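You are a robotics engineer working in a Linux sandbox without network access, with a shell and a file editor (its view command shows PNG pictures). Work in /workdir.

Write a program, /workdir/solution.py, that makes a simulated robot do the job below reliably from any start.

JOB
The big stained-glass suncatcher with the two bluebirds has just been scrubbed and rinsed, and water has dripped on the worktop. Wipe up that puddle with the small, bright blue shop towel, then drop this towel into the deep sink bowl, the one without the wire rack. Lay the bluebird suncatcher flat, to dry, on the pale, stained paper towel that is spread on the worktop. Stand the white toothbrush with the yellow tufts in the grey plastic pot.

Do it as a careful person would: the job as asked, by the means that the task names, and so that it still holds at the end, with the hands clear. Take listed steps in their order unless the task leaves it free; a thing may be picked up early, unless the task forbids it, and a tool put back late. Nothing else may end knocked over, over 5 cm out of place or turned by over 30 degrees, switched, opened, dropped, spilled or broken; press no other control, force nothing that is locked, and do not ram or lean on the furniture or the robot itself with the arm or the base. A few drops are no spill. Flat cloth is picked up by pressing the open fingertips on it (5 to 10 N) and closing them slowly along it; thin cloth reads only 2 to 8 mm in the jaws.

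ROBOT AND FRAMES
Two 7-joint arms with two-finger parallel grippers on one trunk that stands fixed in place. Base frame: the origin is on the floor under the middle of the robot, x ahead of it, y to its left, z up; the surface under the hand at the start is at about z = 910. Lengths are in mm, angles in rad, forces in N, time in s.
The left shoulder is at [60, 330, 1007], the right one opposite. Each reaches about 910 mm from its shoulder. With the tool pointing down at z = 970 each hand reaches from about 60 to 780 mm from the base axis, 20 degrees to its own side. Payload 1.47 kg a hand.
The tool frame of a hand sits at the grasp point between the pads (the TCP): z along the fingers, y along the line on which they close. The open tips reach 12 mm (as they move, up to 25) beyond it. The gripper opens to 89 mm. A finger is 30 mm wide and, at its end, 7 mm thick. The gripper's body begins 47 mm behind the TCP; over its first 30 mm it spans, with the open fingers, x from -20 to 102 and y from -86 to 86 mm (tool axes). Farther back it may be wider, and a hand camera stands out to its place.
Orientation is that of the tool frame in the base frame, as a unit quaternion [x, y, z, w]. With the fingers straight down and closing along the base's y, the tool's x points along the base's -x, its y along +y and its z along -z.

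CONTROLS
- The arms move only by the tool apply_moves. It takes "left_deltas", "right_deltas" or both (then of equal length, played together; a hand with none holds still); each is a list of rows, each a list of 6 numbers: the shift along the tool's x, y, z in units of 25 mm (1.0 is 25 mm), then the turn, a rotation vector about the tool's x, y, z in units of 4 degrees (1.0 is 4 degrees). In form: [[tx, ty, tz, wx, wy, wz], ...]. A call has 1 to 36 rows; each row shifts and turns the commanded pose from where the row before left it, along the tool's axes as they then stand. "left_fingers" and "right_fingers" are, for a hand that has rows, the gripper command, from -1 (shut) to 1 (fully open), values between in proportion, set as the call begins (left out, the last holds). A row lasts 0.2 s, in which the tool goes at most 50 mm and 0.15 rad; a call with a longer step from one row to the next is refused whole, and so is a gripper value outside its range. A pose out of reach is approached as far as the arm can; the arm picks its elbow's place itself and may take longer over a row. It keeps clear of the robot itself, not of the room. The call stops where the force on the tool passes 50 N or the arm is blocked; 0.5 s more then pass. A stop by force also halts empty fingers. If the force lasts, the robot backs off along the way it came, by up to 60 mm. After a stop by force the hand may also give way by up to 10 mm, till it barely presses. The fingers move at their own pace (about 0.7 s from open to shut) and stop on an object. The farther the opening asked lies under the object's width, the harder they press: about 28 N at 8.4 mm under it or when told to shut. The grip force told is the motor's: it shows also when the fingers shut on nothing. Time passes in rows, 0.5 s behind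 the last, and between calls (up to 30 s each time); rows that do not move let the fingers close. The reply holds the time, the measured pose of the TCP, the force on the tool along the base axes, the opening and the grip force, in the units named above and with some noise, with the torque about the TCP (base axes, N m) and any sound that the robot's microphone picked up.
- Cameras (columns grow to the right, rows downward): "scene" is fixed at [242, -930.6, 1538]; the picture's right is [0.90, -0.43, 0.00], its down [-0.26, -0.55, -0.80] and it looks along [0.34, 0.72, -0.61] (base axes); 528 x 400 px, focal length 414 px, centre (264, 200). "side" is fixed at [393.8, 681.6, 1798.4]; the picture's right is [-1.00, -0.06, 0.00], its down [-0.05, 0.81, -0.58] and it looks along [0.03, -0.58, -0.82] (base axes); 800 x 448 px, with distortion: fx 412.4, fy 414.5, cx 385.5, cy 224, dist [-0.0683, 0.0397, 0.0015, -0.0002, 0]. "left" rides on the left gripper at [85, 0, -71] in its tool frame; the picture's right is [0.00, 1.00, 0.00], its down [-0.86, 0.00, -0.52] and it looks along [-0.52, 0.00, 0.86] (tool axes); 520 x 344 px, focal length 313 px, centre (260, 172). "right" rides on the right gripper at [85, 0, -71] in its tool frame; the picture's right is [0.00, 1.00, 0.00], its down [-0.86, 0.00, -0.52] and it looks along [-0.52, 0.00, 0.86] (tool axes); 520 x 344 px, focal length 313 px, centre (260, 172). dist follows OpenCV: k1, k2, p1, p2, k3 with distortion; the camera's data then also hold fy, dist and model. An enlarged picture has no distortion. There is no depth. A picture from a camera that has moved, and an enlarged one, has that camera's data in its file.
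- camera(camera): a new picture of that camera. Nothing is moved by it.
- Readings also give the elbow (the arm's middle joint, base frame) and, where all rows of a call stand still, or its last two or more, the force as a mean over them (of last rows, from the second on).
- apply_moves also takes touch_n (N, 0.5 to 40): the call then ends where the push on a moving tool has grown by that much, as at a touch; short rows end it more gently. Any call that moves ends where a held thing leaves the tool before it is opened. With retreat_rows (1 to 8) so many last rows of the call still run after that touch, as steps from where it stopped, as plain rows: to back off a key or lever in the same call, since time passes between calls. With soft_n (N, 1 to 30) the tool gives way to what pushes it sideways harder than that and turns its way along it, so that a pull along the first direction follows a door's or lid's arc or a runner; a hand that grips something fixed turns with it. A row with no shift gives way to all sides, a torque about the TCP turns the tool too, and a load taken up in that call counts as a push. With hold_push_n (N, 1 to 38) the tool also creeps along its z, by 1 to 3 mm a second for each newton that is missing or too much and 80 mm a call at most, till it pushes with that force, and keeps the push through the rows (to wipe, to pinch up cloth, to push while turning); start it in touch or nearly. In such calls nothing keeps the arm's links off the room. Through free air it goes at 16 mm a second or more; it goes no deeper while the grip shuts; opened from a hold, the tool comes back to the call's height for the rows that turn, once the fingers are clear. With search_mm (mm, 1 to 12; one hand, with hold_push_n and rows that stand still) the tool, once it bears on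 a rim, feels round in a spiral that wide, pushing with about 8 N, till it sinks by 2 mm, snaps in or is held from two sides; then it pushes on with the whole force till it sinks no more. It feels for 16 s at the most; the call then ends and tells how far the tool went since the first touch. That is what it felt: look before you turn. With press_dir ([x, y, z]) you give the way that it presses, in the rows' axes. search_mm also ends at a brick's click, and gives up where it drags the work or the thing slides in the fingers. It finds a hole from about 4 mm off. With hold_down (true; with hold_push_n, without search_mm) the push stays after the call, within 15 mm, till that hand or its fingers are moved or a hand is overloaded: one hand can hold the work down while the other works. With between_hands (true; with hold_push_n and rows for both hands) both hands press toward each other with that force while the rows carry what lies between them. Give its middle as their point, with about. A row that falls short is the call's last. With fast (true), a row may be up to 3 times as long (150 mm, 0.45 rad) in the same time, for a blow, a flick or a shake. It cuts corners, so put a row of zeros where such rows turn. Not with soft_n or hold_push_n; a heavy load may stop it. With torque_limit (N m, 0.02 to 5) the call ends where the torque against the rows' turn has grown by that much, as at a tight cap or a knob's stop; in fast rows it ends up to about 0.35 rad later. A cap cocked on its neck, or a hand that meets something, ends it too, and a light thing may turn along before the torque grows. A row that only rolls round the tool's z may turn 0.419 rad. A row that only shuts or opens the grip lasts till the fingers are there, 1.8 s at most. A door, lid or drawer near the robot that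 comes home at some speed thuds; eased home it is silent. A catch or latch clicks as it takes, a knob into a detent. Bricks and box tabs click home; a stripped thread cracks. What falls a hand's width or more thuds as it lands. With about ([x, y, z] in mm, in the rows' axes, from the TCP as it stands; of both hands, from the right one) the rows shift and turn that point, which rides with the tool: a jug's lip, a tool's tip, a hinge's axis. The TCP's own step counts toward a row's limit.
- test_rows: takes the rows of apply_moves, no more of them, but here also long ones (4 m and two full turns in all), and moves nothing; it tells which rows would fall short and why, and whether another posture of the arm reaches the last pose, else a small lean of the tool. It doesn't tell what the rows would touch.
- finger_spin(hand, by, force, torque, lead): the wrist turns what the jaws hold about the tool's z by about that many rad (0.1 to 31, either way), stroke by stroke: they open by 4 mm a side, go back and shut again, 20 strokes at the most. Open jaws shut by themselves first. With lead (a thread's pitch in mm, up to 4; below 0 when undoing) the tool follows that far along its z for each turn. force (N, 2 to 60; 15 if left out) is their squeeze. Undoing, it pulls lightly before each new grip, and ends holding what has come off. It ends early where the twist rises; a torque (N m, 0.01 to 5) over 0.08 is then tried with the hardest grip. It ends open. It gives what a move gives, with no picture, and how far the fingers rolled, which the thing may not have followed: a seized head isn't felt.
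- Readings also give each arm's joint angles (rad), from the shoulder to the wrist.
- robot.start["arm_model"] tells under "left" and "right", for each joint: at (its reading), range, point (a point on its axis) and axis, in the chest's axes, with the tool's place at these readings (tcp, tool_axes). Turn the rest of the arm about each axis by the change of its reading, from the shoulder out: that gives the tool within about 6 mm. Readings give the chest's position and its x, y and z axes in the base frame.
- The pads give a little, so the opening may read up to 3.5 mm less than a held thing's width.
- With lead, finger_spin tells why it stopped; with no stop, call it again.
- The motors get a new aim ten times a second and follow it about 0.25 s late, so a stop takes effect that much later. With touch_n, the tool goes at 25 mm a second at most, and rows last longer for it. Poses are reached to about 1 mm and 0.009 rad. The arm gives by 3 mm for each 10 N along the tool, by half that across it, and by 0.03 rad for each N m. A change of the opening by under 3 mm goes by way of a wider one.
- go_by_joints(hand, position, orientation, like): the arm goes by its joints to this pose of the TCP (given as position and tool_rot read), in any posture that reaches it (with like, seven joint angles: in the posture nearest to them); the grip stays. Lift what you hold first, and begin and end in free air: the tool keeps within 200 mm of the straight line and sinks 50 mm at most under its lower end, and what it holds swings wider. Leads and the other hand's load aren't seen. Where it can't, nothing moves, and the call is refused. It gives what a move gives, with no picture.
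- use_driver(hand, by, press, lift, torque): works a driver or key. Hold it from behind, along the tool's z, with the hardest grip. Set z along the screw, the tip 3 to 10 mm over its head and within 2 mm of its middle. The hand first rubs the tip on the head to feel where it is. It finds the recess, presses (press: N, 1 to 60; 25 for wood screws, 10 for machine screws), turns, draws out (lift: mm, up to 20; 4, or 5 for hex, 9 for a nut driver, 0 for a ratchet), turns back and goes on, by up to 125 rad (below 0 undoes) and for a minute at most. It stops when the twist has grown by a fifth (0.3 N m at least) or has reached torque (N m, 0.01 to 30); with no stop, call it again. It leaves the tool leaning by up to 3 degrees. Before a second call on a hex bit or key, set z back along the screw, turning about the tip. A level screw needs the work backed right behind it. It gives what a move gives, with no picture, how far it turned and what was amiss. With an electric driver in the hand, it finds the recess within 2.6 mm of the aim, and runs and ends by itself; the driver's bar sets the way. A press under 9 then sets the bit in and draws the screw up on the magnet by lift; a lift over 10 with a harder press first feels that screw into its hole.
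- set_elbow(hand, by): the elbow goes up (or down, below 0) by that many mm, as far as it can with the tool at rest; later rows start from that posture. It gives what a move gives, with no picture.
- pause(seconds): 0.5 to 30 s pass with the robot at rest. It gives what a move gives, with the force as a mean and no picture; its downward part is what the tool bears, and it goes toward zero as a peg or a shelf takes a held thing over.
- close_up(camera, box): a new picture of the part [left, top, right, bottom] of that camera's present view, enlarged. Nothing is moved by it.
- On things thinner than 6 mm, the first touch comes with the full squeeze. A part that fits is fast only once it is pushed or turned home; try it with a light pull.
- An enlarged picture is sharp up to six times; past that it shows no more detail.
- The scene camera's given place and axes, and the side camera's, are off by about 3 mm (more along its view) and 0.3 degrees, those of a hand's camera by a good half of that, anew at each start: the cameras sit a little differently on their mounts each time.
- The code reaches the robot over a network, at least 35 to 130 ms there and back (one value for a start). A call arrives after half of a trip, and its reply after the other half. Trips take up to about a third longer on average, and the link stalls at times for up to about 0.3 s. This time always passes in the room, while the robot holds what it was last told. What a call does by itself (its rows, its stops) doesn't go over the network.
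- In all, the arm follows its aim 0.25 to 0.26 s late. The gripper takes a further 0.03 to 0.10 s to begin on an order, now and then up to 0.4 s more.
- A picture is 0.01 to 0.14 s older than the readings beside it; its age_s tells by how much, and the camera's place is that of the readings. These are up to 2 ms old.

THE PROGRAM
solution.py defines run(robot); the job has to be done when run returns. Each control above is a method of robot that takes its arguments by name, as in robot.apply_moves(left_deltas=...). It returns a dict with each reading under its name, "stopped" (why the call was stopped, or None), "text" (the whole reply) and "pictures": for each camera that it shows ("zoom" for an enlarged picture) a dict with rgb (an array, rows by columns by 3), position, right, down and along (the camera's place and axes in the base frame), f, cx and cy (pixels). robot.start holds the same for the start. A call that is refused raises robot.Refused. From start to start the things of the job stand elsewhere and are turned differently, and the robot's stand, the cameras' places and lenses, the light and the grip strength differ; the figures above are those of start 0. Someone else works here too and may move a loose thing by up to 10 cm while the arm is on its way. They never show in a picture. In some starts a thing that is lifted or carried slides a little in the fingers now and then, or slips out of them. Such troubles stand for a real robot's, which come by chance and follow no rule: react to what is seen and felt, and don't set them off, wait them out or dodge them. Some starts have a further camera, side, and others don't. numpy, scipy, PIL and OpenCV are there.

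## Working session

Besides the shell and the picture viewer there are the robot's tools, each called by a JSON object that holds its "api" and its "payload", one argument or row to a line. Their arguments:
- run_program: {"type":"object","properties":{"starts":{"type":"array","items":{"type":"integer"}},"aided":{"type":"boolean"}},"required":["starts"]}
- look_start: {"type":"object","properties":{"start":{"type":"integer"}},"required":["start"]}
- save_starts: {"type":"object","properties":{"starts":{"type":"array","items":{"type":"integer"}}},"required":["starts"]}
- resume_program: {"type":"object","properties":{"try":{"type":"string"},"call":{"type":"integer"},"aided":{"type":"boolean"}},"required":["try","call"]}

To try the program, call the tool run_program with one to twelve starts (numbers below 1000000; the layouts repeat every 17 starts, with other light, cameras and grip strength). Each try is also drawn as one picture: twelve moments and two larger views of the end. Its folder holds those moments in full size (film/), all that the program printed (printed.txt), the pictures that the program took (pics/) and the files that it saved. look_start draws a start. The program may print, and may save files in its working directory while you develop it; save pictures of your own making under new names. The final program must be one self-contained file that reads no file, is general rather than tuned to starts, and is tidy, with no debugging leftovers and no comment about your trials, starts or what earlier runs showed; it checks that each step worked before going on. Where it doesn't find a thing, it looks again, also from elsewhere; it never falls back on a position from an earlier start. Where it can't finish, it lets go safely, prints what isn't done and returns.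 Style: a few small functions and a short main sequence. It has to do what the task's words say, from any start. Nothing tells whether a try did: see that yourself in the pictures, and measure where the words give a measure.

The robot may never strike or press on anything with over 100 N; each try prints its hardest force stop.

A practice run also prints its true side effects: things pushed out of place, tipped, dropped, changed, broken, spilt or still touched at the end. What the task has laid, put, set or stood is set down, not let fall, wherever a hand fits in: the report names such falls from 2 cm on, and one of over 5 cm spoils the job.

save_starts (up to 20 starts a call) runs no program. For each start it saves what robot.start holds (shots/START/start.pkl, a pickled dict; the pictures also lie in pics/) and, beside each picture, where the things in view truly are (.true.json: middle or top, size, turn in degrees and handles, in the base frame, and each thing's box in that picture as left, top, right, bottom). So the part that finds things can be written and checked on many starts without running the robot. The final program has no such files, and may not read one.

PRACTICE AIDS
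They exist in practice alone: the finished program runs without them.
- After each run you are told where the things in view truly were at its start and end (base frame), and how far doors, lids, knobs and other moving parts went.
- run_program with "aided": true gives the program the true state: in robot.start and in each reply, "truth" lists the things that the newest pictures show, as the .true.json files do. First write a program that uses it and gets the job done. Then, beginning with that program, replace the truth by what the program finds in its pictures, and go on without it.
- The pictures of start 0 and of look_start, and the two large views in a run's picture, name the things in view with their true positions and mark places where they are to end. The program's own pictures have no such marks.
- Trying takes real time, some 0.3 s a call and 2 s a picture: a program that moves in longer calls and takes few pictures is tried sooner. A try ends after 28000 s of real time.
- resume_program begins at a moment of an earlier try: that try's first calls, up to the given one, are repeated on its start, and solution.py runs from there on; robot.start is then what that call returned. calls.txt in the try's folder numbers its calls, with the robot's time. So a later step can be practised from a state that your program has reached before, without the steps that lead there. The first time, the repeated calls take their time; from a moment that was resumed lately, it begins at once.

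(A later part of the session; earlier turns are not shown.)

{"api": "run_program", "payload": {
  "starts": [300,301,302,303,304,305,306,307,308,309,310,311]
}}

```text
start 300: the program ran to its end; ended at 418 s after 272 calls; force stops 0; side effects: none; picture: runs/022_start300/film.png
truly, at the start (base frame, mm): shop towel middle [911.0, -64.0, 919.0], its own corners [[841.0, 14.0, 916.0], [846.0, -148.0, 922.0], [984.0, -127.0, 937.0], [981.0, 10.0, 925.0]], 82% lying open; deep sink bowl top [575.0, -410.0, 692.0], turned -90.0 degrees; bluebird suncatcher middle [713.0, -282.0, 923.0], turned -88.0 degrees; stained paper towel middle [685.0, 45.0, 911.0], its own corners [[543.0, 155.0, 910.0], [549.0, -72.0, 911.0], [827.0, -65.0, 912.0], [821.0, 162.0, 911.0]], 100% lying open; yellow tufted toothbrush middle [396.0, 140.0, 916.0], turned -91.0 degrees; brush pot top [681.0, 262.0, 914.0], turned -109.0 degrees; brush pot middle [681.0, 262.0, 960.0], turned -109.0 degrees
truly, at the end (base frame, mm): shop towel middle [410.0, -425.0, 708.0], its own corners [[395.0, -382.0, 704.0], [372.0, -468.0, 720.0], [439.0, -492.0, 728.0], [420.0, -412.0, 698.0]], 25% lying open; deep sink bowl top [575.0, -410.0, 692.0], turned -90.0 degrees; bluebird suncatcher middle [692.0, 55.0, 913.0], turned -13.0 degrees; stained paper towel middle [685.0, 46.0, 910.0], its own corners [[543.0, 156.0, 910.0], [549.0, -72.0, 911.0], [828.0, -64.0, 910.0], [821.0, 163.0, 910.0]], 100% lying open; yellow tufted toothbrush middle [699.0, 258.0, 982.0], turned 85.0 degrees; brush pot top [681.0, 262.0, 914.0], turned -109.0 degrees; mixer tap spout middle [752.0, -475.0, 1188.0], turned to 0.0 degrees (shut 0.0, open 60.0); heart suncatcher middle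 [593.0, 470.0, 912.0], turned -82.0 degrees; leaf suncatcher middle [619.0, 584.0, 912.0], turned -96.0 degrees
truly, parts that move: mixer tap spout turns from 0 (shut) to 60 (open) degrees: 0 at the start, 0 to 0 on the way, 0 at the end; towel unit drawer slides from 0 (shut) to 475 (open) mm: 0 at the start, 0 to 0 on the way, 0 at the end; tap lever turns from 0 (shut) to 40 (open) degrees: 0 at the start, 0 to 0 on the way, 0 at the end
stand_brush: the fingers shut to 0.0 mm
Done: wipe up the puddle
Done: drop the towel into the sink
Done: lay the suncatcher on the paper towel
Done: stand the toothbrush in the pot

start 301: the program ran to its end; ended at 374 s after 221 calls; force stops 0; side effects: none; picture: runs/022_start301/film.png
truly, at the start (base frame, mm): shop towel middle [861.0, -64.0, 919.0], its own corners [[791.0, 14.0, 916.0], [796.0, -148.0, 922.0], [934.0, -127.0, 937.0], [931.0, 10.0, 925.0]], 82% lying open; deep sink bowl top [525.0, -410.0, 692.0], turned -90.0 degrees; bluebird suncatcher middle [663.0, -282.0, 923.0], turned -88.0 degrees; stained paper towel middle [635.0, 45.0, 911.0], its own corners [[493.0, 155.0, 910.0], [499.0, -72.0, 911.0], [777.0, -65.0, 912.0], [771.0, 162.0, 911.0]], 100% lying open; yellow tufted toothbrush middle [346.0, 140.0, 916.0], turned -91.0 degrees; brush pot top [657.0, 264.0, 914.0], turned -76.0 degrees; brush pot middle [657.0, 264.0, 960.0], turned -76.0 degrees; towel unit drawer middle [464.0, 30.0, 788.0], slid to 0.0 (shut 0.0, open 475.0)
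truly, at the end (base frame, mm): shop towel middle [384.0, -415.0, 702.0], its own corners [[346.0, -387.0, 705.0], [342.0, -458.0, 702.0], [424.0, -482.0, 705.0], [383.0, -395.0, 693.0]], 30% lying open; deep sink bowl top [525.0, -410.0, 692.0], turned -90.0 degrees; bluebird suncatcher middle [638.0, 52.0, 913.0], turned -14.0 degrees; stained paper towel middle [635.0, 45.0, 910.0], its own corners [[493.0, 155.0, 911.0], [499.0, -73.0, 911.0], [778.0, -65.0, 911.0], [772.0, 162.0, 911.0]], 100% lying open; yellow tufted toothbrush middle [674.0, 255.0, 982.0], turned 67.0 degrees; mixer tap spout middle [702.0, -475.0, 1188.0], turned to 0.0 degrees (shut 0.0, open 60.0); heart suncatcher middle [543.0, 470.0, 912.0], turned -82.0 degrees; leaf suncatcher middle [569.0, 584.0, 912.0], turned -96.0 degrees
truly, parts that move: towel unit drawer slides from 0 (shut) to 475 (open) mm: 0 at the start, 0 to 0 on the way, 0 at the end; mixer tap spout turns from 0 (shut) to 60 (open) degrees: 0 at the start, 0 to 0 on the way, 0 at the end; tap lever turns from 0 (shut) to 40 (open) degrees: 0 at the start, 0 to 0 on the way, 0 at the end; left sink unit door turns from 0 (shut) to 108 (open) degrees: 0 at the start, 0 to 0 on the way, 0 at the end
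Done: wipe up the puddle
Done: drop the towel into the sink
Done: lay the suncatcher on the paper towel
Done: stand the toothbrush in the pot

start 302: the program ran to its end; ended at 367 s after 221 calls; force stops 0; side effects: none; picture: runs/022_start302/film.png
truly, at the start (base frame, mm): shop towel middle [861.0, -114.0, 919.0], its own corners [[791.0, -36.0, 916.0], [796.0, -198.0, 922.0], [934.0, -177.0, 937.0], [931.0, -40.0, 925.0]], 82% lying open; deep sink bowl top [525.0, -460.0, 692.0], turned -90.0 degrees; bluebird suncatcher middle [663.0, -332.0, 923.0], turned -88.0 degrees; stained paper towel middle [635.0, -5.0, 911.0], its own corners [[493.0, 105.0, 910.0], [499.0, -122.0, 911.0], [777.0, -115.0, 912.0], [771.0, 112.0, 911.0]], 100% lying open; yellow tufted toothbrush middle [346.0, 90.0, 916.0], turned -91.0 degrees; brush pot top [570.0, 171.0, 914.0], turned 59.0 degrees; brush pot middle [570.0, 171.0, 960.0], turned 59.0 degrees; mixer tap spout middle [702.0, -525.0, 1188.0], turned to 0.0 degrees (shut 0.0, open 60.0)
truly, at the end (base frame, mm): shop towel middle [395.0, -466.0, 701.0], its own corners [[353.0, -434.0, 693.0], [351.0, -516.0, 726.0], [461.0, -520.0, 711.0], [433.0, -450.0, 693.0]], 38% lying open; deep sink bowl top [525.0, -460.0, 692.0], turned -90.0 degrees; bluebird suncatcher middle [627.0, 6.0, 913.0], turned 1.0 degrees; stained paper towel middle [635.0, -5.0, 910.0], its own corners [[493.0, 105.0, 911.0], [499.0, -123.0, 910.0], [778.0, -115.0, 910.0], [772.0, 112.0, 910.0]], 100% lying open; yellow tufted toothbrush middle [587.0, 163.0, 982.0], turned 72.0 degrees; brush pot top [570.0, 171.0, 914.0], turned 59.0 degrees; mixer tap spout middle [702.0, -525.0, 1188.0], turned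 to 0.0 degrees (shut 0.0, open 60.0); heart suncatcher middle [543.0, 420.0, 912.0], turned -82.0 degrees; leaf suncatcher middle [569.0, 534.0, 912.0], turned -96.0 degrees
truly, parts that move: mixer tap spout turns from 0 (shut) to 60 (open) degrees: 0 at the start, 0 to 0 on the way, 0 at the end; tap lever turns from 0 (shut) to 40 (open) degrees: 0 at the start, 0 to 0 on the way, 0 at the end; towel unit drawer slides from 0 (shut) to 475 (open) mm: 0 at the start, 0 to 0 on the way, 0 at the end
Done: wipe up the puddle
Done: drop the towel into the sink
Done: lay the suncatcher on the paper towel
Done: stand the toothbrush in the pot

start 303: the program ran to its end; ended at 545 s after 368 calls; force stops 0; side effects: none; picture: runs/022_start303/film.png
truly, at the start (base frame, mm): shop towel middle [911.0, 86.0, 919.0], its own corners [[841.0, 164.0, 916.0], [846.0, 2.0, 922.0], [984.0, 24.0, 937.0], [981.0, 160.0, 925.0]], 82% lying open; deep sink bowl top [575.0, -259.0, 692.0], turned -90.0 degrees; bluebird suncatcher middle [713.0, -132.0, 923.0], turned -88.0 degrees; stained paper towel middle [685.0, 195.0, 911.0], its own corners [[543.0, 305.0, 910.0], [549.0, 78.0, 911.0], [827.0, 85.0, 912.0], [821.0, 312.0, 911.0]], 100% lying open; yellow tufted toothbrush middle [396.0, 290.0, 916.0], turned -91.0 degrees; brush pot top [496.0, 418.0, 914.0], turned 100.0 degrees; brush pot middle [496.0, 418.0, 960.0], turned 100.0 degrees; mixer tap spout middle [752.0, -325.0, 1188.0], turned to 0.0 degrees (shut 0.0, open 60.0)
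truly, at the end (base frame, mm): shop towel middle [437.0, -245.0, 704.0], its own corners [[373.0, -215.0, 708.0], [401.0, -288.0, 729.0], [469.0, -248.0, 693.0], [445.0, -225.0, 693.0]], 22% lying open; deep sink bowl top [575.0, -259.0, 692.0], turned -90.0 degrees; bluebird suncatcher middle [690.0, 203.0, 913.0], turned -15.0 degrees; stained paper towel middle [685.0, 193.0, 911.0], its own corners [[545.0, 305.0, 910.0], [554.0, 83.0, 929.0], [824.0, 81.0, 910.0], [820.0, 309.0, 911.0]], 98% lying open; yellow tufted toothbrush middle [515.0, 417.0, 982.0], turned 85.0 degrees; brush pot top [496.0, 418.0, 914.0], turned 100.0 degrees; brush pot middle [496.0, 418.0, 960.0], turned 100.0 degrees; bottle cap middle [536.0, -658.0, 939.0], turned -152.0 degrees; mixer tap spout middle [752.0, -325.0, 1188.0], turned to 0.0 degrees (shut 0.0, open 60.0); heart suncatcher middle [593.0, 620.0, 912.0], turned -82.0 degrees
truly, parts that move: mixer tap spout turns from 0 (shut) to 60 (open) degrees: 0 at the start, 0 to 0 on the way, 0 at the end; towel unit drawer slides from 0 (shut) to 475 (open) mm: 0 at the start, 0 to 0 on the way, 0 at the end; supply unit drawer slides from 0 (shut) to 475 (open) mm: 0 at the start, 0 to 0 on the way, 0 at the end; tap lever turns from 0 (shut) to 40 (open) degrees: 0 at the start, 0 to 0 on the way, 0 at the end; left sink unit door turns from 0 (shut) to 108 (open) degrees: 0 at the start, 0 to 0 on the way, 0 at the end
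lay_suncatcher: the thing slipped out of the fingers
lay_suncatcher: the paper towel is not to be seen
Done: wipe up the puddle
Done: drop the towel into the sink
lay_suncatcher: the paper towel is not to be seen
Done: lay the suncatcher on the paper towel
Done: stand the toothbrush in the pot

start 304: the program ran to its end; ended at 358 s after 221 calls; force stops 0; side effects: none; picture: runs/022_start304/film.png
truly, at the start (base frame, mm): shop towel middle [861.0, 36.0, 919.0], its own corners [[791.0, 114.0, 916.0], [796.0, -48.0, 922.0], [934.0, -26.0, 937.0], [931.0, 110.0, 925.0]], 82% lying open; deep sink bowl top [525.0, -310.0, 692.0], turned -90.0 degrees; bluebird suncatcher middle [663.0, -182.0, 923.0], turned -88.0 degrees; stained paper towel middle [635.0, 145.0, 911.0], its own corners [[493.0, 255.0, 910.0], [499.0, 28.0, 911.0], [777.0, 35.0, 912.0], [771.0, 262.0, 911.0]], 100% lying open; yellow tufted toothbrush middle [346.0, 240.0, 916.0], turned -91.0 degrees; brush pot top [342.0, 411.0, 914.0], turned -39.0 degrees; brush pot middle [342.0, 411.0, 960.0], turned -39.0 degrees; towel unit drawer middle [464.0, 130.0, 788.0], slid to 0.0 (shut 0.0, open 475.0); mixer tap spout middle [702.0, -375.0, 1188.0], turned to 0.0 degrees (shut 0.0, open 60.0)
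truly, at the end (base frame, mm): shop towel middle [402.0, -253.0, 705.0], its own corners [[430.0, -186.0, 699.0], [355.0, -248.0, 736.0], [405.0, -300.0, 693.0], [435.0, -261.0, 695.0]], 27% lying open; deep sink bowl top [525.0, -310.0, 692.0], turned -90.0 degrees; bluebird suncatcher middle [641.0, 154.0, 913.0], turned -14.0 degrees; stained paper towel middle [635.0, 144.0, 910.0], its own corners [[493.0, 255.0, 910.0], [499.0, 27.0, 911.0], [777.0, 34.0, 910.0], [771.0, 262.0, 911.0]], 100% lying open; yellow tufted toothbrush middle [361.0, 411.0, 982.0], turned 72.0 degrees; brush pot top [342.0, 411.0, 914.0], turned -39.0 degrees; brush pot middle [342.0, 411.0, 960.0], turned -39.0 degrees; mixer tap spout middle [702.0, -375.0, 1188.0], turned to 0.0 degrees (shut 0.0, open 60.0); heart suncatcher middle [543.0, 570.0, 912.0], turned -82.0 degrees; bottle cap middle [486.0, -708.0, 939.0], turned -152.0 degrees
truly, parts that move: towel unit drawer slides from 0 (shut) to 475 (open) mm: 0 at the start, 0 to 0 on the way, 0 at the end; mixer tap spout turns from 0 (shut) to 60 (open) degrees: 0 at the start, 0 to 0 on the way, 0 at the end; tap lever turns from 0 (shut) to 40 (open) degrees: 0 at the start, 0 to 0 on the way, 0 at the end; supply unit drawer slides from 0 (shut) to 475 (open) mm: 0 at the start, 0 to 0 on the way, 0 at the end
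Done: wipe up the puddle
Done: drop the towel into the sink
Done: lay the suncatcher on the paper towel
Done: stand the toothbrush in the pot

start 305: the program ran to its end; ended at 358 s after 221 calls; force stops 0; side effects: none; picture: runs/022_start305/film.png
truly, at the start (base frame, mm): shop towel middle [911.0, -314.0, 919.0], its own corners [[841.0, -236.0, 916.0], [846.0, -398.0, 922.0], [984.0, -376.0, 937.0], [981.0, -240.0, 925.0]], 82% lying open; deep sink bowl top [575.0, -659.0, 692.0], turned -90.0 degrees; bluebird suncatcher middle [713.0, -532.0, 923.0], turned -88.0 degrees; stained paper towel middle [685.0, -205.0, 911.0], its own corners [[543.0, -95.0, 910.0], [549.0, -322.0, 911.0], [827.0, -315.0, 912.0], [821.0, -88.0, 911.0]], 100% lying open; yellow tufted toothbrush middle [396.0, -110.0, 916.0], turned -91.0 degrees; brush pot top [461.0, 125.0, 914.0], turned 64.0 degrees; brush pot middle [461.0, 125.0, 960.0], turned 64.0 degrees
truly, at the end (base frame, mm): shop towel middle [403.0, -705.0, 707.0], its own corners [[380.0, -646.0, 719.0], [383.0, -710.0, 763.0], [461.0, -743.0, 693.0], [416.0, -693.0, 693.0]], 27% lying open; deep sink bowl top [575.0, -659.0, 692.0], turned -90.0 degrees; bluebird suncatcher middle [692.0, -196.0, 913.0], turned -14.0 degrees; stained paper towel middle [685.0, -205.0, 910.0], its own corners [[542.0, -95.0, 910.0], [549.0, -323.0, 911.0], [828.0, -315.0, 910.0], [821.0, -87.0, 911.0]], 100% lying open; yellow tufted toothbrush middle [477.0, 136.0, 982.0], turned 126.0 degrees; brush pot top [461.0, 125.0, 914.0], turned 64.0 degrees; leaf suncatcher middle [619.0, 335.0, 912.0], turned -96.0 degrees; brush pot middle [461.0, 125.0, 960.0], turned 64.0 degrees
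truly, parts that move: mixer tap spout turns from 0 (shut) to 60 (open) degrees: 0 at the start, 0 to 0 on the way, 0 at the end; towel unit drawer slides from 0 (shut) to 475 (open) mm: 0 at the start, 0 to 0 on the way, 0 at the end; tap lever turns from 0 (shut) to 40 (open) degrees: 0 at the start, 0 to 0 on the way, 0 at the end
Done: wipe up the puddle
Done: drop the towel into the sink
Done: lay the suncatcher on the paper towel
Done: stand the toothbrush in the pot

start 306: the program ran to its end; ended at 509 s after 327 calls; force stops 0; side effects: none; picture: runs/022_start306/film.png
truly, at the start (base frame, mm): shop towel middle [861.0, -64.0, 919.0], its own corners [[791.0, 14.0, 916.0], [796.0, -148.0, 922.0], [934.0, -127.0, 937.0], [931.0, 10.0, 925.0]], 82% lying open; deep sink bowl top [525.0, -410.0, 692.0], turned -90.0 degrees; bluebird suncatcher middle [663.0, -282.0, 923.0], turned -88.0 degrees; stained paper towel middle [635.0, 45.0, 911.0], its own corners [[493.0, 155.0, 910.0], [499.0, -72.0, 911.0], [777.0, -65.0, 912.0], [771.0, 162.0, 911.0]], 100% lying open; yellow tufted toothbrush middle [346.0, 140.0, 916.0], turned -91.0 degrees; brush pot top [373.0, 447.0, 914.0], turned 73.0 degrees; brush pot middle [373.0, 447.0, 960.0], turned 73.0 degrees; towel unit drawer middle [464.0, 30.0, 788.0], slid to 0.0 (shut 0.0, open 475.0); heart suncatcher middle [543.0, 470.0, 912.0], turned -82.0 degrees
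truly, at the end (base frame, mm): shop towel middle [373.0, -421.0, 705.0], its own corners [[326.0, -383.0, 725.0], [319.0, -447.0, 723.0], [424.0, -469.0, 717.0], [391.0, -402.0, 698.0]], 27% lying open; deep sink bowl top [525.0, -410.0, 692.0], turned -90.0 degrees; bluebird suncatcher middle [641.0, 58.0, 913.0], turned -14.0 degrees; stained paper towel middle [635.0, 45.0, 910.0], its own corners [[493.0, 155.0, 910.0], [499.0, -72.0, 911.0], [777.0, -65.0, 910.0], [771.0, 162.0, 910.0]], 100% lying open; yellow tufted toothbrush middle [393.0, 458.0, 993.0], turned -86.0 degrees; brush pot top [373.0, 447.0, 914.0], turned 73.0 degrees; brush pot middle [373.0, 447.0, 960.0], turned 73.0 degrees; mixer tap spout middle [702.0, -475.0, 1188.0], turned to 0.0 degrees (shut 0.0, open 60.0); heart suncatcher middle [543.0, 470.0, 912.0], turned -82.0 degrees; leaf suncatcher middle [569.0, 584.0, 912.0], turned -96.0 degrees
truly, parts that move: towel unit drawer slides from 0 (shut) to 475 (open) mm: 0 at the start, 0 to 0 on the way, 0 at the end; mixer tap spout turns from 0 (shut) to 60 (open) degrees: 0 at the start, 0 to 0 on the way, 0 at the end; tap lever turns from 0 (shut) to 40 (open) degrees: 0 at the start, 0 to 0 on the way, 0 at the end; supply unit drawer slides from 0 (shut) to 475 (open) mm: 0 at the start, 0 to 0 on the way, 0 at the end
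stand_brush: the thing slipped out of the fingers
stand_brush: the thing slipped out of the fingers
Done: wipe up the puddle
Done: drop the towel into the sink
Done: lay the suncatcher on the paper towel
Done: stand the toothbrush in the pot

start 307: the program ran to its end; ended at 356 s after 221 calls; force stops 0; side effects: none; picture: runs/022_start307/film.png
truly, at the start (base frame, mm): shop towel middle [911.0, -114.0, 919.0], its own corners [[841.0, -36.0, 916.0], [846.0, -198.0, 922.0], [984.0, -177.0, 937.0], [981.0, -40.0, 925.0]], 82% lying open; deep sink bowl top [575.0, -460.0, 692.0], turned -90.0 degrees; bluebird suncatcher middle [713.0, -332.0, 923.0], turned -88.0 degrees; stained paper towel middle [685.0, -5.0, 911.0], its own corners [[543.0, 105.0, 910.0], [549.0, -122.0, 911.0], [827.0, -115.0, 912.0], [821.0, 112.0, 911.0]], 100% lying open; yellow tufted toothbrush middle [396.0, 90.0, 916.0], turned -91.0 degrees; brush pot top [415.0, 426.0, 914.0], turned -62.0 degrees; brush pot middle [415.0, 426.0, 960.0], turned -62.0 degrees; heart suncatcher middle [593.0, 420.0, 912.0], turned -82.0 degrees
truly, at the end (base frame, mm): shop towel middle [419.0, -450.0, 705.0], its own corners [[397.0, -408.0, 694.0], [371.0, -501.0, 726.0], [479.0, -498.0, 699.0], [437.0, -426.0, 693.0]], 35% lying open; deep sink bowl top [575.0, -460.0, 692.0], turned -90.0 degrees; bluebird suncatcher middle [697.0, 5.0, 913.0], turned -14.0 degrees; stained paper towel middle [692.0, -3.0, 910.0], its own corners [[545.0, 100.0, 910.0], [561.0, -127.0, 910.0], [839.0, -107.0, 911.0], [823.0, 120.0, 911.0]], 100% lying open; yellow tufted toothbrush middle [434.0, 429.0, 982.0], turned 106.0 degrees; brush pot top [415.0, 426.0,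 914.0], turned -62.0 degrees; brush pot middle [415.0, 426.0, 960.0], turned -62.0 degrees; mixer tap spout middle [752.0, -525.0, 1188.0], turned to 0.0 degrees (shut 0.0, open 60.0); heart suncatcher middle [593.0, 420.0, 912.0], turned -82.0 degrees; leaf suncatcher middle [619.0, 534.0, 912.0], turned -96.0 degrees
truly, parts that move: mixer tap spout turns from 0 (shut) to 60 (open) degrees: 0 at the start, 0 to 0 on the way, 0 at the end; towel unit drawer slides from 0 (shut) to 475 (open) mm: 0 at the start, 0 to 0 on the way, 0 at the end; tap lever turns from 0 (shut) to 40 (open) degrees: 0 at the start, 0 to 0 on the way, 0 at the end
Done: wipe up the puddle
Done: drop the towel into the sink
Done: lay the suncatcher on the paper towel
Done: stand the toothbrush in the pot

start 308: the program ran to its end; ended at 372 s after 222 calls; force stops 0; side effects: none; picture: runs/022_start308/film.png
truly, at the start (base frame, mm): shop towel middle [861.0, -64.0, 919.0], its own corners [[791.0, 14.0, 916.0], [796.0, -148.0, 922.0], [934.0, -127.0, 937.0], [931.0, 10.0, 925.0]], 82% lying open; deep sink bowl top [525.0, -410.0, 692.0], turned -90.0 degrees; bluebird suncatcher middle [663.0, -282.0, 923.0], turned -88.0 degrees; stained paper towel middle [635.0, 45.0, 911.0], its own corners [[493.0, 155.0, 910.0], [499.0, -72.0, 911.0], [777.0, -65.0, 912.0], [771.0, 162.0, 911.0]], 100% lying open; yellow tufted toothbrush middle [346.0, 140.0, 916.0], turned -91.0 degrees; brush pot top [427.0, 193.0, 914.0], turned -179.0 degrees; brush pot middle [427.0, 193.0, 960.0], turned -179.0 degrees; towel unit drawer middle [464.0, 30.0, 788.0], slid to 0.0 (shut 0.0, open 475.0)
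truly, at the end (base frame, mm): shop towel middle [365.0, -416.0, 708.0], its own corners [[361.0, -367.0, 693.0], [320.0, -436.0, 742.0], [385.0, -488.0, 730.0], [357.0, -414.0, 693.0]], 27% lying open; deep sink bowl top [525.0, -410.0, 692.0], turned -90.0 degrees; bluebird suncatcher middle [643.0, 54.0, 913.0], turned 1.0 degrees; stained paper towel middle [638.0, 46.0, 910.0], its own corners [[495.0, 154.0, 910.0], [504.0, -74.0, 910.0], [782.0, -63.0, 910.0], [773.0, 165.0, 910.0]], 100% lying open; yellow tufted toothbrush middle [444.0, 185.0, 982.0], turned 65.0 degrees; brush pot top [427.0, 193.0, 914.0], turned -179.0 degrees; mixer tap spout middle [702.0, -475.0, 1188.0], turned to 0.0 degrees (shut 0.0, open 60.0); heart suncatcher middle [543.0, 470.0, 912.0], turned -82.0 degrees; brush pot middle [427.0, 193.0, 960.0], turned -179.0 degrees; leaf suncatcher middle [569.0, 584.0, 912.0], turned -96.0 degrees
truly, parts that move: towel unit drawer slides from 0 (shut) to 475 (open) mm: 0 at the start, 0 to 0 on the way, 0 at the end; mixer tap spout turns from 0 (shut) to 60 (open) degrees: 0 at the start, 0 to 0 on the way, 0 at the end; tap lever turns from 0 (shut) to 40 (open) degrees: 0 at the start, 0 to 0 on the way, 0 at the end; supply unit drawer slides from 0 (shut) to 475 (open) mm: 0 at the start, 0 to 0 on the way, 0 at the end
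Done: wipe up the puddle
Done: drop the towel into the sink
Done: lay the suncatcher on the paper towel
Done: stand the toothbrush in the pot

start 309: the program ran to its end; ended at 352 s after 221 calls; force stops 0; side effects: none; picture: runs/022_start309/film.png
truly, at the start (base frame, mm): shop towel middle [861.0, -64.0, 919.0], its own corners [[791.0, 14.0, 916.0], [796.0, -148.0, 922.0], [934.0, -127.0, 937.0], [931.0, 10.0, 925.0]], 82% lying open; deep sink bowl top [525.0, -410.0, 692.0], turned -90.0 degrees; bluebird suncatcher middle [663.0, -282.0, 923.0], turned -88.0 degrees; stained paper towel middle [635.0, 45.0, 911.0], its own corners [[493.0, 155.0, 910.0], [499.0, -72.0, 911.0], [777.0, -65.0, 912.0], [771.0, 162.0, 911.0]], 100% lying open; yellow tufted toothbrush middle [346.0, 140.0, 916.0], turned -91.0 degrees; brush pot top [564.0, 302.0, 914.0], turned -50.0 degrees; brush pot middle [564.0, 302.0, 960.0], turned -50.0 degrees
truly, at the end (base frame, mm): shop towel middle [388.0, -417.0, 702.0], its own corners [[333.0, -431.0, 702.0], [337.0, -443.0, 730.0], [430.0, -481.0, 693.0], [416.0, -395.0, 693.0]], 30% lying open; deep sink bowl top [525.0, -410.0, 692.0], turned -90.0 degrees; bluebird suncatcher middle [646.0, 52.0, 913.0], turned -14.0 degrees; stained paper towel middle [642.0, 45.0, 911.0], its own corners [[495.0, 148.0, 910.0], [511.0, -79.0, 913.0], [789.0, -59.0, 911.0], [773.0, 168.0, 911.0]], 100% lying open; yellow tufted toothbrush middle [582.0, 299.0, 982.0], turned 100.0 degrees; brush pot top [564.0, 302.0, 914.0], turned -50.0 degrees; mixer tap spout middle [702.0, -475.0, 1188.0], turned to 0.0 degrees (shut 0.0, open 60.0); brush pot middle [564.0, 302.0, 960.0], turned -50.0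 degrees; heart suncatcher middle [543.0, 470.0, 912.0], turned -82.0 degrees; leaf suncatcher middle [569.0, 584.0, 912.0], turned -96.0 degrees
truly, parts that move: mixer tap spout turns from 0 (shut) to 60 (open) degrees: 0 at the start, 0 to 0 on the way, 0 at the end; tap lever turns from 0 (shut) to 40 (open) degrees: 0 at the start, 0 to 0 on the way, 0 at the end; towel unit drawer slides from 0 (shut) to 475 (open) mm: 0 at the start, 0 to 0 on the way, 0 at the end
Done: wipe up the puddle
Done: drop the towel into the sink
Done: lay the suncatcher on the paper towel
Done: stand the toothbrush in the pot

start 310: the program ran to its end; ended at 428 s after 272 calls; force stops 0; side effects: none; picture: runs/022_start310/film.png
truly, at the start (base frame, mm): shop towel middle [861.0, -64.0, 919.0], its own corners [[791.0, 14.0, 916.0], [796.0, -148.0, 922.0], [934.0, -127.0, 937.0], [931.0, 10.0, 925.0]], 82% lying open; deep sink bowl top [525.0, -410.0, 692.0], turned -90.0 degrees; bluebird suncatcher middle [663.0, -282.0, 923.0], turned -88.0 degrees; stained paper towel middle [635.0, 45.0, 911.0], its own corners [[493.0, 155.0, 910.0], [499.0, -72.0, 911.0], [777.0, -65.0, 912.0], [771.0, 162.0, 911.0]], 100% lying open; yellow tufted toothbrush middle [346.0, 140.0, 916.0], turned -91.0 degrees; brush pot top [600.0, 243.0, 914.0], turned 171.0 degrees; brush pot middle [600.0, 243.0, 960.0], turned 171.0 degrees; towel unit drawer middle [464.0, 30.0, 788.0], slid to 0.0 (shut 0.0, open 475.0); heart suncatcher middle [543.0, 470.0, 912.0], turned -82.0 degrees
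truly, at the end (base frame, mm): shop towel middle [378.0, -423.0, 703.0], its own corners [[343.0, -403.0, 697.0], [343.0, -477.0, 717.0], [435.0, -478.0, 693.0], [388.0, -396.0, 695.0]], 33% lying open; deep sink bowl top [525.0, -410.0, 692.0], turned -90.0 degrees; bluebird suncatcher middle [626.0, 53.0, 913.0], turned 1.0 degrees; stained paper towel middle [636.0, 45.0, 910.0], its own corners [[493.0, 156.0, 911.0], [500.0, -72.0, 910.0], [778.0, -65.0, 910.0], [772.0, 163.0, 910.0]], 100% lying open; yellow tufted toothbrush middle [618.0, 237.0, 982.0], turned 83.0 degrees; brush pot top [600.0, 243.0, 914.0], turned 171.0 degrees; mixer tap spout middle [702.0, -475.0, 1188.0], turned to 0.0 degrees (shut 0.0, open 60.0); heart suncatcher middle [543.0, 470.0, 912.0], turned -82.0 degrees; leaf suncatcher middle [569.0, 584.0, 912.0], turned -96.0 degrees; brush pot middle [600.0, 243.0, 960.0], turned 171.0 degrees
truly, parts that move: towel unit drawer slides from 0 (shut) to 475 (open) mm: 0 at the start, 0 to 0 on the way, 0 at the end; mixer tap spout turns from 0 (shut) to 60 (open) degrees: 0 at the start, 0 to 0 on the way, 0 at the end; tap lever turns from 0 (shut) to 40 (open) degrees: 0 at the start, 0 to 0 on the way, 0 at the end; supply unit drawer slides from 0 (shut) to 475 (open) mm: 0 at the start, 0 to 0 on the way, 0 at the end
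stand_brush: the fingers shut to 0.1 mm
Done: wipe up the puddle
Done: drop the towel into the sink
Done: lay the suncatcher on the paper towel
Done: stand the toothbrush in the pot

start 311: the program ran to its end; ended at 368 s after 223 calls; force stops 0; side effects: none; picture: runs/022_start311/film.png
truly, at the start (base frame, mm): shop towel middle [861.0, -64.0, 919.0], its own corners [[791.0, 14.0, 916.0], [796.0, -148.0, 922.0], [934.0, -127.0, 937.0], [931.0, 10.0, 925.0]], 82% lying open; deep sink bowl top [525.0, -410.0, 692.0], turned -90.0 degrees; bluebird suncatcher middle [663.0, -282.0, 923.0], turned -88.0 degrees; stained paper towel middle [635.0, 45.0, 911.0], its own corners [[493.0, 155.0, 910.0], [499.0, -72.0, 911.0], [777.0, -65.0, 912.0], [771.0, 162.0, 911.0]], 100% lying open; yellow tufted toothbrush middle [346.0, 140.0, 916.0], turned -91.0 degrees; brush pot top [488.0, 219.0, 914.0], turned 34.0 degrees; brush pot middle [488.0, 219.0, 960.0], turned 34.0 degrees
truly, at the end (base frame, mm): shop towel middle [383.0, -423.0, 702.0], its own corners [[347.0, -378.0, 703.0], [327.0, -461.0, 711.0], [432.0, -490.0, 707.0], [393.0, -391.0, 694.0]], 35% lying open; deep sink bowl top [525.0, -410.0, 692.0], turned -90.0 degrees; bluebird suncatcher middle [637.0, 54.0, 913.0], turned 16.0 degrees; stained paper towel middle [637.0, 45.0, 910.0], its own corners [[494.0, 154.0, 911.0], [501.0, -73.0, 910.0], [780.0, -65.0, 911.0], [772.0, 163.0, 910.0]], 100% lying open; yellow tufted toothbrush middle [506.0, 213.0, 982.0], turned 73.0 degrees; brush pot top [488.0, 219.0, 914.0], turned 34.0 degrees; mixer tap spout middle [702.0, -475.0, 1188.0], turned to 0.0 degrees (shut 0.0, open 60.0); heart suncatcher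 middle [543.0, 470.0, 912.0], turned -82.0 degrees; brush pot middle [488.0, 219.0, 960.0], turned 34.0 degrees; leaf suncatcher middle [569.0, 584.0, 912.0], turned -96.0 degrees
truly, parts that move: mixer tap spout turns from 0 (shut) to 60 (open) degrees: 0 at the start, 0 to 0 on the way, 0 at the end; tap lever turns from 0 (shut) to 40 (open) degrees: 0 at the start, 0 to 0 on the way, 0 at the end; towel unit drawer slides from 0 (shut) to 475 (open) mm: 0 at the start, 0 to 0 on the way, 0 at the end
Done: wipe up the puddle
Done: drop the towel into the sink
Done: lay the suncatcher on the paper towel
Done: stand the toothbrush in the pot
```

View /workdir/runs/022_start306/film.png

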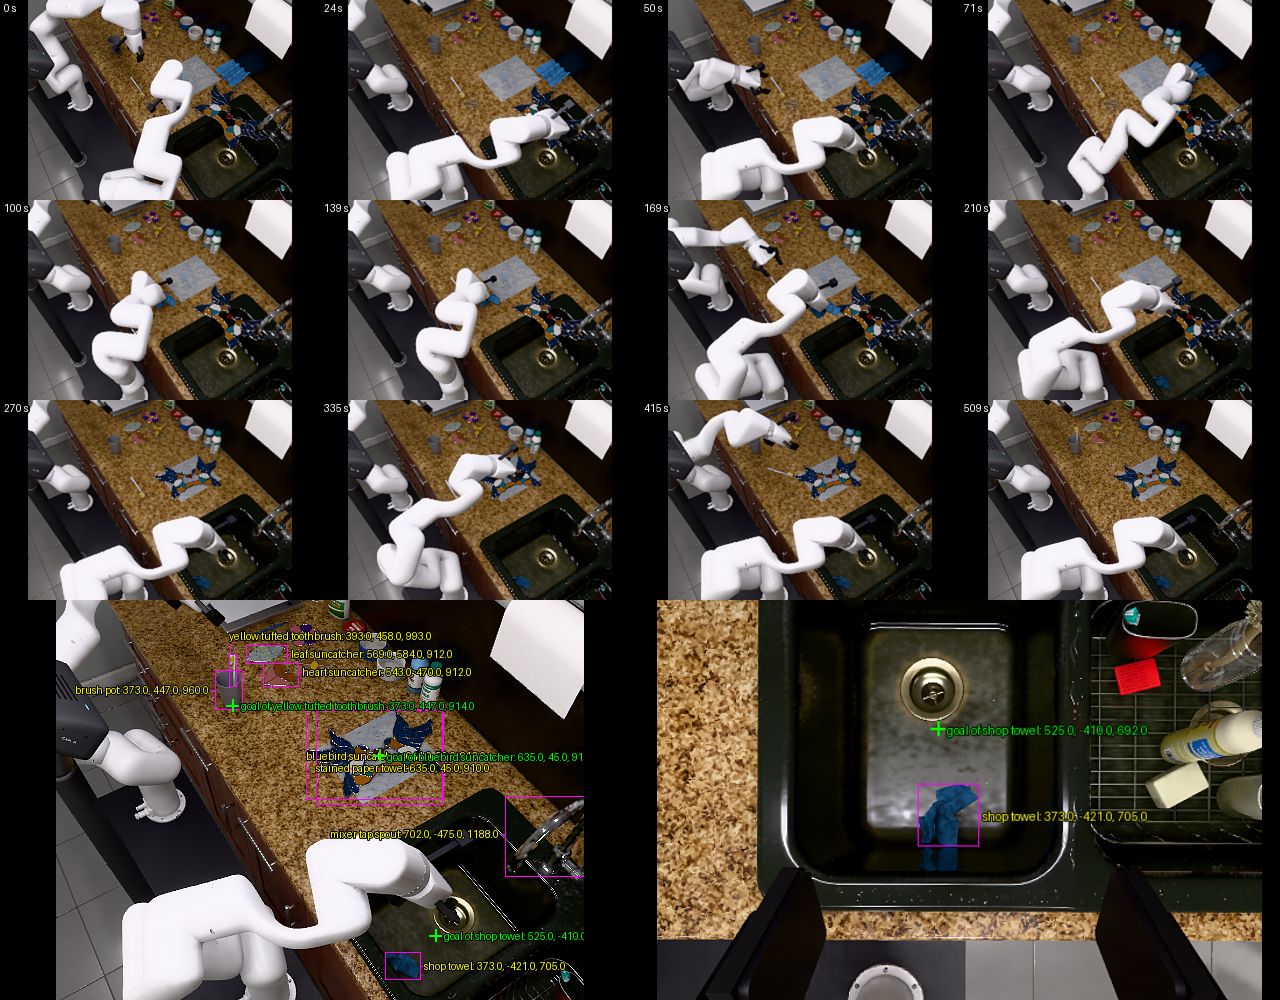

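View /workdir/runs/022_start303/film.png

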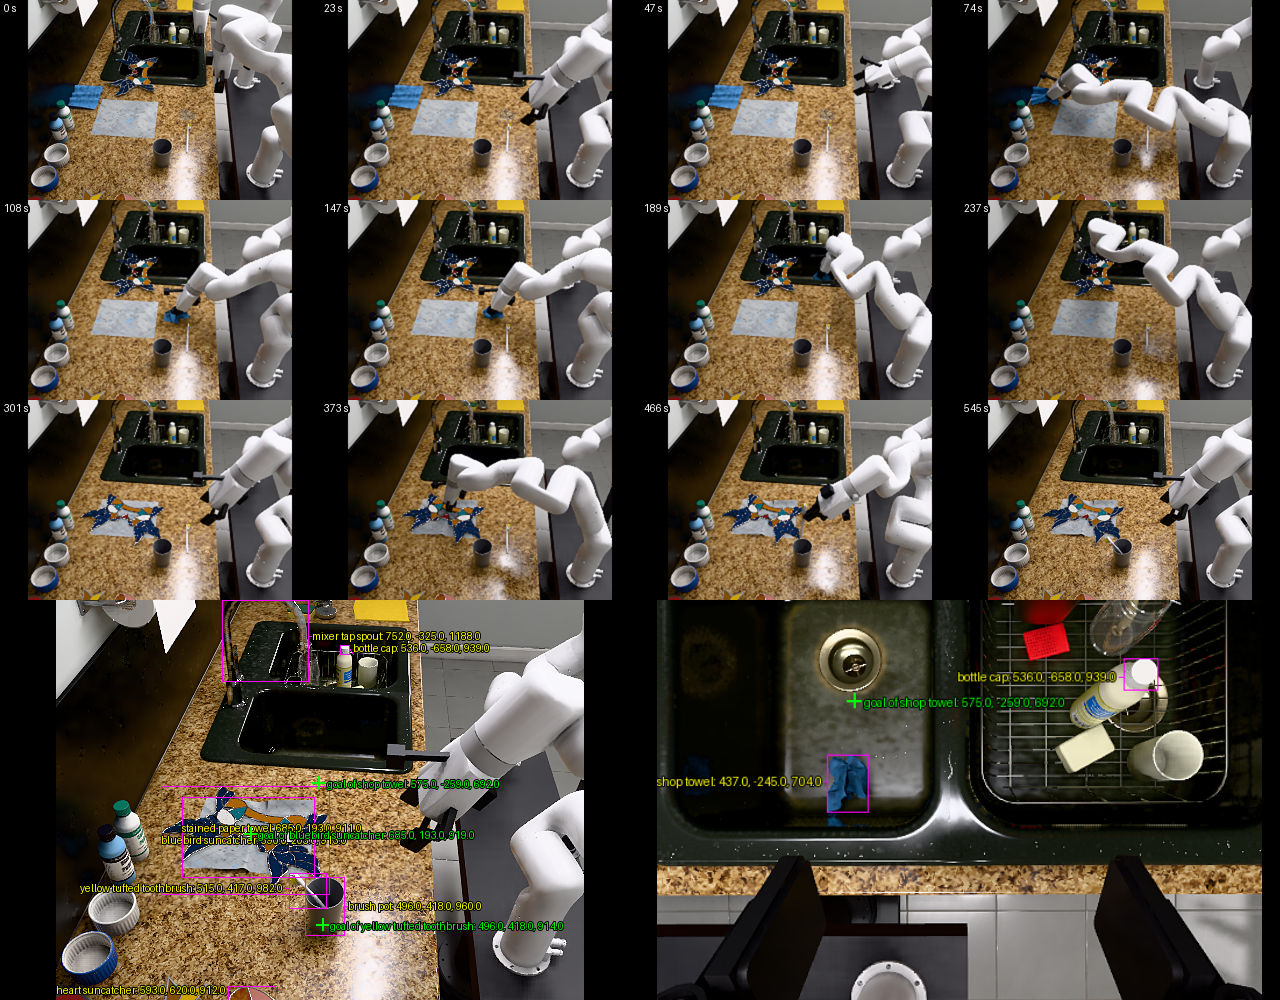

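```bash
cd /workdir; ls runs/022_start306/pics | grep png | tr '\n' ' '; echo; sed -n '168,330p' runs/022_start306/calls.txt | awk '{printf "%s:%s:%s  ", $1,$2,substr($4,1,5)}'; cat dev/rp.py; cat dev/tile.py
```

```text
000_left.png 000_right.png 000_scene.png 000_side.png 008_right.png 010_right.png 013_right.png 015_right.png 017_right.png 020_right.png 023_left.png 026_left.png 028_left.png 030_left.png 033_left.png 035_left.png 040_left.png 044_left.png 047_left.png 052_right.png 105_left.png 108_left.png 111_left.png 128_right.png 130_right.png 132_right.png 134_right.png 137_right.png 139_right.png 142_left.png 144_left.png 146_left.png 149_left.png 151_left.png 153_left.png 158_right.png 178_right.png 180_right.png 182_right.png 184_right.png 186_right.png 189_right.png 192_left.png 194_left.png 196_left.png 198_left.png 200_left.png 202_left.png 207_left.png 223_right.png 225_right.png 227_right.png 230_right.png 232_right.png 234_right.png 237_left.png 239_left.png 241_left.png 243_left.png 245_left.png 248_left.png 252_left.png 255_left.png 258_left.png 262_left.png 280_right.png 282_right.png 284_right.png 286_right.png 288_right.png 290_right.png 293_left.png 295_left.png 297_left.png 300_left.png 302_left.png 304_left.png 308_left.png 311_left.png 314_left.png 319_left.png 333_left.png 344_right.png 346_right.png 348_right.png 351_right.png 353_right.png 355_right.png 358_left.png 360_left.png 362_left.png 364_left.png 366_left.png 368_left.png 
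168:296.3:camer  169:298.1:apply  170:298.3:camer  171:299.9:apply  172:302.7:test_  173:306.6:apply  174:306.7:camer  175:306.9:test_  176:308.4:apply  177:310.2:apply  178:312.3:apply  179:313.3:apply  180:315.5:apply  181:316.9:apply  182:319.0:apply  183:319.8:apply  184:320.9:go_by  185:321.8:apply  186:324.4:apply  187:326.8:go_by  188:328.2:apply  189:328.3:camer  190:330.8:apply  191:330.9:camer  192:333.0:apply  193:333.1:camer  194:334.8:apply  195:334.9:camer  196:337.0:apply  197:337.1:camer  198:339.0:apply  199:339.2:camer  200:341.0:apply  201:342.5:apply  202:342.6:camer  203:345.1:apply  204:345.2:camer  205:347.3:apply  206:347.4:camer  207:349.1:apply  208:349.2:camer  209:351.3:apply  210:351.4:camer  211:353.3:apply  212:353.4:camer  213:355.1:apply  214:357.5:test_  215:359.3:apply  216:359.5:camer  217:359.6:test_  218:362.3:apply  219:362.4:camer  220:362.6:test_  221:364.7:apply  222:364.9:camer  223:366.5:apply  224:366.7:test_  225:370.8:apply  226:371.0:camer  227:371.2:test_  228:372.6:apply  229:374.5:apply  230:376.5:apply  231:377.6:apply  232:379.7:apply  233:381.1:apply  234:383.2:apply  235:383.3:test_  236:385.6:apply  237:386.5:apply  238:387.6:go_by  239:390.6:apply  240:394.2:go_by  241:395.9:apply  242:396.1:camer  243:398.5:apply  244:398.6:camer  245:400.7:apply  246:400.8:camer  247:402.5:apply  248:402.6:camer  249:404.7:apply  250:404.9:camer  251:406.7:apply  252:406.9:camer  253:408.5:apply  254:410.2:apply  255:410.3:camer  256:412.8:apply  257:412.9:camer  258:415.0:apply  259:415.1:camer  260:416.8:apply  261:416.9:camer  262:419.1:apply  263:419.2:camer  264:421.1:apply  265:421.3:camer  266:422.9:apply  267:426.0:test_  268:427.8:apply  269:427.9:camer  270:428.2:test_  271:430.9:apply  272:431.0:camer  273:431.1:test_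  274:433.2:apply  275:433.3:camer  276:435.0:apply  277:435.1:test_  278:440.0:apply  279:440.2:camer  280:440.4:test_  281:441.8:apply  282:443.7:apply  283:445.7:apply  284:446.8:apply  285:448.8:apply  286:450.3:apply  287:452.4:apply  288:452.5:test_  289:457.8:apply  290:459.2:apply  291:463.3:apply  292:463.4:camer  293:465.9:apply  294:467.9:apply  295:469.8:apply  296:472.0:apply  297:472.9:apply  298:473.9:go_by  299:474.8:apply  300:476.4:apply  301:480.2:go_by  302:481.9:apply  303:482.0:camer  304:484.5:apply  305:484.6:camer  306:486.7:apply  307:486.8:camer  308:488.5:apply  309:488.6:camer  310:490.7:apply  311:490.9:camer  312:492.7:apply  313:492.9:camer  314:494.5:apply  315:496.2:apply  316:496.3:camer  317:498.8:apply  318:498.9:camer  319:501.0:apply  320:501.1:camer  321:502.8:apply  322:502.9:camer  323:505.0:apply  324:505.2:camer  325:507.0:apply  326:507.2:camer  327:508.8:apply  """replay helpers: views of a run"""
import sys,glob,os,pickle,time; sys.path[:0]=['/workdir/dev','/workdir']
import numpy as np,cv2
from vis import load
from tile import tile
cwd=os.getcwd(); os.chdir('/tmp')
import solution as S
from solution import *
os.chdir(cwd)
def views(d):
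    g={'left':1.,'right':1.}; V={}
    for f in sorted(glob.glob(d+'/pics/*.png')):
        n,c=os.path.basename(f)[:-4].split('_')
        if c in g and n!='000':
            v=View(load(f),g[c]); g[c]=v.gain; v.cam=c; v.n=int(n); V[int(n)]=v
    return V
def bgr(v): return np.uint8(np.clip(v.rgb[...,::-1],0,255)).copy()
import sys,cv2,numpy as np
def tile(files,out,cols,w=None):
    ims=[cv2.imread(f) if isinstance(f,str) else f for f in files]
    w=w or max(i.shape[1] for i in ims)
    ims=[cv2.resize(i,(w,int(i.shape[0]*w/i.shape[1])),interpolation=cv2.INTER_AREA if i.shape[1]>w else cv2.INTER_CUBIC) for i in ims]
    rows=[]
    for k in range(0,len(ims),cols):
        r=ims[k:k+cols]; h=max(i.shape[0] for i in r)
        r=[np.pad(i,((0,h-i.shape[0]),(0,0),(0,0))) for i in r]
        r+= [np.zeros_like(r[0])]*(cols-len(r))
        rows.append(np.hstack(r))
    cv2.imwrite(out,np.vstack(rows))
if __name__=='__main__':
    tile(sys.argv[4:],sys.argv[1],int(sys.argv[2]),int(sys.argv[3]))
```

```bash
cd /workdir && cat dev/t22.py; P=runs/022_start306/pics; python3 dev/tile.py dev/o1.png 3 430 $P/207_left.png $P/252_left.png $P/255_left.png $P/262_left.png $P/308_left.png $P/319_left.png $P/333_left.png $P/358_left.png $P/368_left.png; sed -n '105,370p' runs/022_start303/calls.txt | awk '{printf "%s:%s:%s ", $1,$2,substr($4,1,2)}'
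```

```text
import sys; sys.path.insert(0,'/workdir/dev')
from rp import *
import itertools
def surveys(d):
    V=views(d); ns=sorted(V); out=[]
    for i in range(len(ns)-11):
        g=[V[n] for n in ns[i:i+12]]
        if [v.cam for v in g]==['right']*6+['left']*6 and all(v.eye[2]>1380 for v in g): out.append(g)
    return out
if __name__=='__main__':
  for d in sys.argv[1:]:
    for g in surveys(d):
        sun=find_suncatcher(g); cover=sun and laid(OUTLINE,*sun)
        points = grid(TOP, 2)
        rgb, _ = ground(g, points, 1)
        hidden = inside(cover, points)
        pale = opened(closed((greyness(rgb) > 0.82) & (greyness(rgb) < 1.6) & (rgb[..., 1] > 125) & ~hidden, 5), 7)
        stained = rgb[..., 0] < cv2.medianBlur(np.uint8(np.clip(rgb[..., 0], 0, 255)), 9) - 12.0
        s=''
        for patch in patches(pale | closed(pale | hidden, 5) & ndimage.maximum_filter(hidden, 5))[:5]:
            sheet = ndimage.minimum_filter(patch & pale, 7)
            if sheet.sum()*4>2500:
                box = cv2.minAreaRect(np.float32(points[patch & pale][:, :2]))
                s+=f' | {sheet.sum()*4} st {stained[sheet].mean():.4f} {np.round(box[0])} {np.round(box[1])}'
        near=(norm(points[...,:2]-laid(BODY,*sun))<90)&~hidden
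        print(d[-8:],g[0].n,f'{pale[near].mean():.2f}',s)
105:207.9:ap 106:208.0:ca 107:209.6:ap 108:209.7:ca 109:211.7:ap 110:211.8:ca 111:213.6:ap 112:213.6:ca 113:215.2:ap 114:216.6:ap 115:216.7:ca 116:219.1:ap 117:219.2:ca 118:221.1:ap 119:221.2:ca 120:222.8:ap 121:222.9:ca 122:224.8:ap 123:224.9:ca 124:226.7:ap 125:226.8:ca 126:228.4:ap 127:231.9:te 128:236.3:ap 129:236.3:ca 130:237.4:te 131:239.0:ap 132:240.3:ap 133:243.4:ap 134:245.1:ap 135:246.9:ap 136:249.1:ap 137:255.8:ap 138:258.4:ap 139:260.0:ap 140:261.7:ap 141:262.5:ap 142:263.5:go 143:265.2:ap 144:269.0:ap 145:270.9:go 146:272.2:ap 147:272.3:ca 148:274.7:ap 149:274.7:ca 150:276.7:ap 151:276.8:ca 152:278.4:ap 153:278.4:ca 154:280.4:ap 155:280.5:ca 156:282.3:ap 157:282.3:ca 158:283.9:ap 159:285.3:ap 160:285.4:ca 161:287.8:ap 162:287.8:ca 163:289.8:ap 164:289.9:ca 165:291.5:ap 166:291.5:ca 167:293.5:ap 168:293.6:ca 169:295.4:ap 170:295.5:ca 171:297.0:ap 172:300.6:te 173:304.0:ap 174:304.0:ca 175:305.1:te 176:306.7:ap 177:308.1:ap 178:310.6:ap 179:311.6:ap 180:313.6:ap 181:315.8:ap 182:316.5:ap 183:317.5:go 184:319.4:ap 185:322.4:ap 186:323.6:go 187:325.2:ap 188:325.2:ca 189:327.6:ap 190:327.7:ca 191:329.7:ap 192:329.7:ca 193:331.3:ap 194:331.4:ca 195:333.4:ap 196:333.4:ca 197:335.2:ap 198:335.3:ca 199:336.9:ap 200:338.4:ap 201:338.6:ca 202:341.0:ap 203:341.1:ca 204:343.0:ap 205:343.1:ca 206:344.7:ap 207:344.8:ca 208:346.8:ap 209:346.8:ca 210:348.6:ap 211:348.7:ca 212:350.2:ap 213:353.8:te 214:357.2:ap 215:357.2:ca 216:358.3:te 217:359.9:ap 218:361.2:ap 219:363.7:ap 220:364.7:ap 221:366.7:ap 222:368.9:ap 223:370.4:ap 224:372.8:ap 225:374.4:ap 226:376.1:ap 227:376.9:ap 228:377.9:go 229:379.8:ap 230:382.8:ap 231:384.0:go 232:385.6:ap 233:385.7:ca 234:388.1:ap 235:388.1:ca 236:390.1:ap 237:390.2:ca 238:391.8:ap 239:391.9:ca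 240:393.8:ap 241:393.9:ca 242:395.7:ap 243:395.8:ca 244:397.3:ap 245:398.9:ap 246:399.0:ca 247:401.4:ap 248:401.4:ca 249:403.4:ap 250:403.5:ca 251:405.1:ap 252:405.1:ca 253:407.1:ap 254:407.2:ca 255:409.0:ap 256:409.0:ca 257:410.6:ap 258:413.4:ap 259:414.4:go 260:415.2:ap 261:416.2:go 262:417.6:ap 263:417.7:ca 264:420.0:ap 265:420.1:ca 266:422.1:ap 267:422.2:ca 268:423.7:ap 269:423.8:ca 270:425.8:ap 271:425.9:ca 272:427.7:ap 273:427.7:ca 274:429.3:ap 275:430.7:ap 276:430.8:ca 277:433.2:ap 278:433.2:ca 279:435.2:ap 280:435.3:ca 281:436.9:ap 282:436.9:ca 283:438.9:ap 284:439.0:ca 285:440.8:ap 286:440.8:ca 287:442.4:ap 288:444.6:te 289:448.4:ap 290:448.5:ca 291:448.6:te 292:450.0:ap 293:451.8:ap 294:453.7:ap 295:454.7:ap 296:456.7:ap 297:458.0:ap 298:460.0:ap 299:460.1:te 300:465.8:ap 301:467.2:ap 302:471.2:ap 303:471.2:ca 304:473.6:ap 305:475.5:ap 306:477.2:ap 307:479.4:ap 308:480.2:ap 309:481.1:go 310:481.9:ap 311:483.4:ap 312:487.2:go 313:488.6:ap 314:488.7:ca 315:491.0:ap 316:491.1:ca 317:493.1:ap 318:493.2:ca 319:494.7:ap 320:494.8:ca 321:496.8:ap 322:496.8:ca 323:498.6:ap 324:498.7:ca 325:500.3:ap 326:501.6:ap 327:501.7:ca 328:504.2:ap 329:504.2:ca 330:506.2:ap 331:506.3:ca 332:507.9:ap 333:508.0:ca 334:509.9:ap 335:510.0:ca 336:511.8:ap 337:511.9:ca 338:513.4:ap 339:516.3:ap 340:517.3:go 341:518.1:ap 342:519.1:go 343:520.5:ap 344:520.5:ca 345:522.9:ap 346:523.0:ca 347:525.0:ap 348:525.1:ca 349:526.6:ap 350:526.7:ca 351:528.7:ap 352:528.8:ca 353:530.6:ap 354:530.6:ca 355:532.4:ap 356:533.7:ap 357:533.8:ca 358:536.2:ap 359:536.3:ca 360:538.2:ap 361:538.3:ca 362:539.9:ap 363:540.0:ca 364:541.9:ap 365:542.0:ca 366:543.8:ap 367:543.9:ca 368:545.4:ap 
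```

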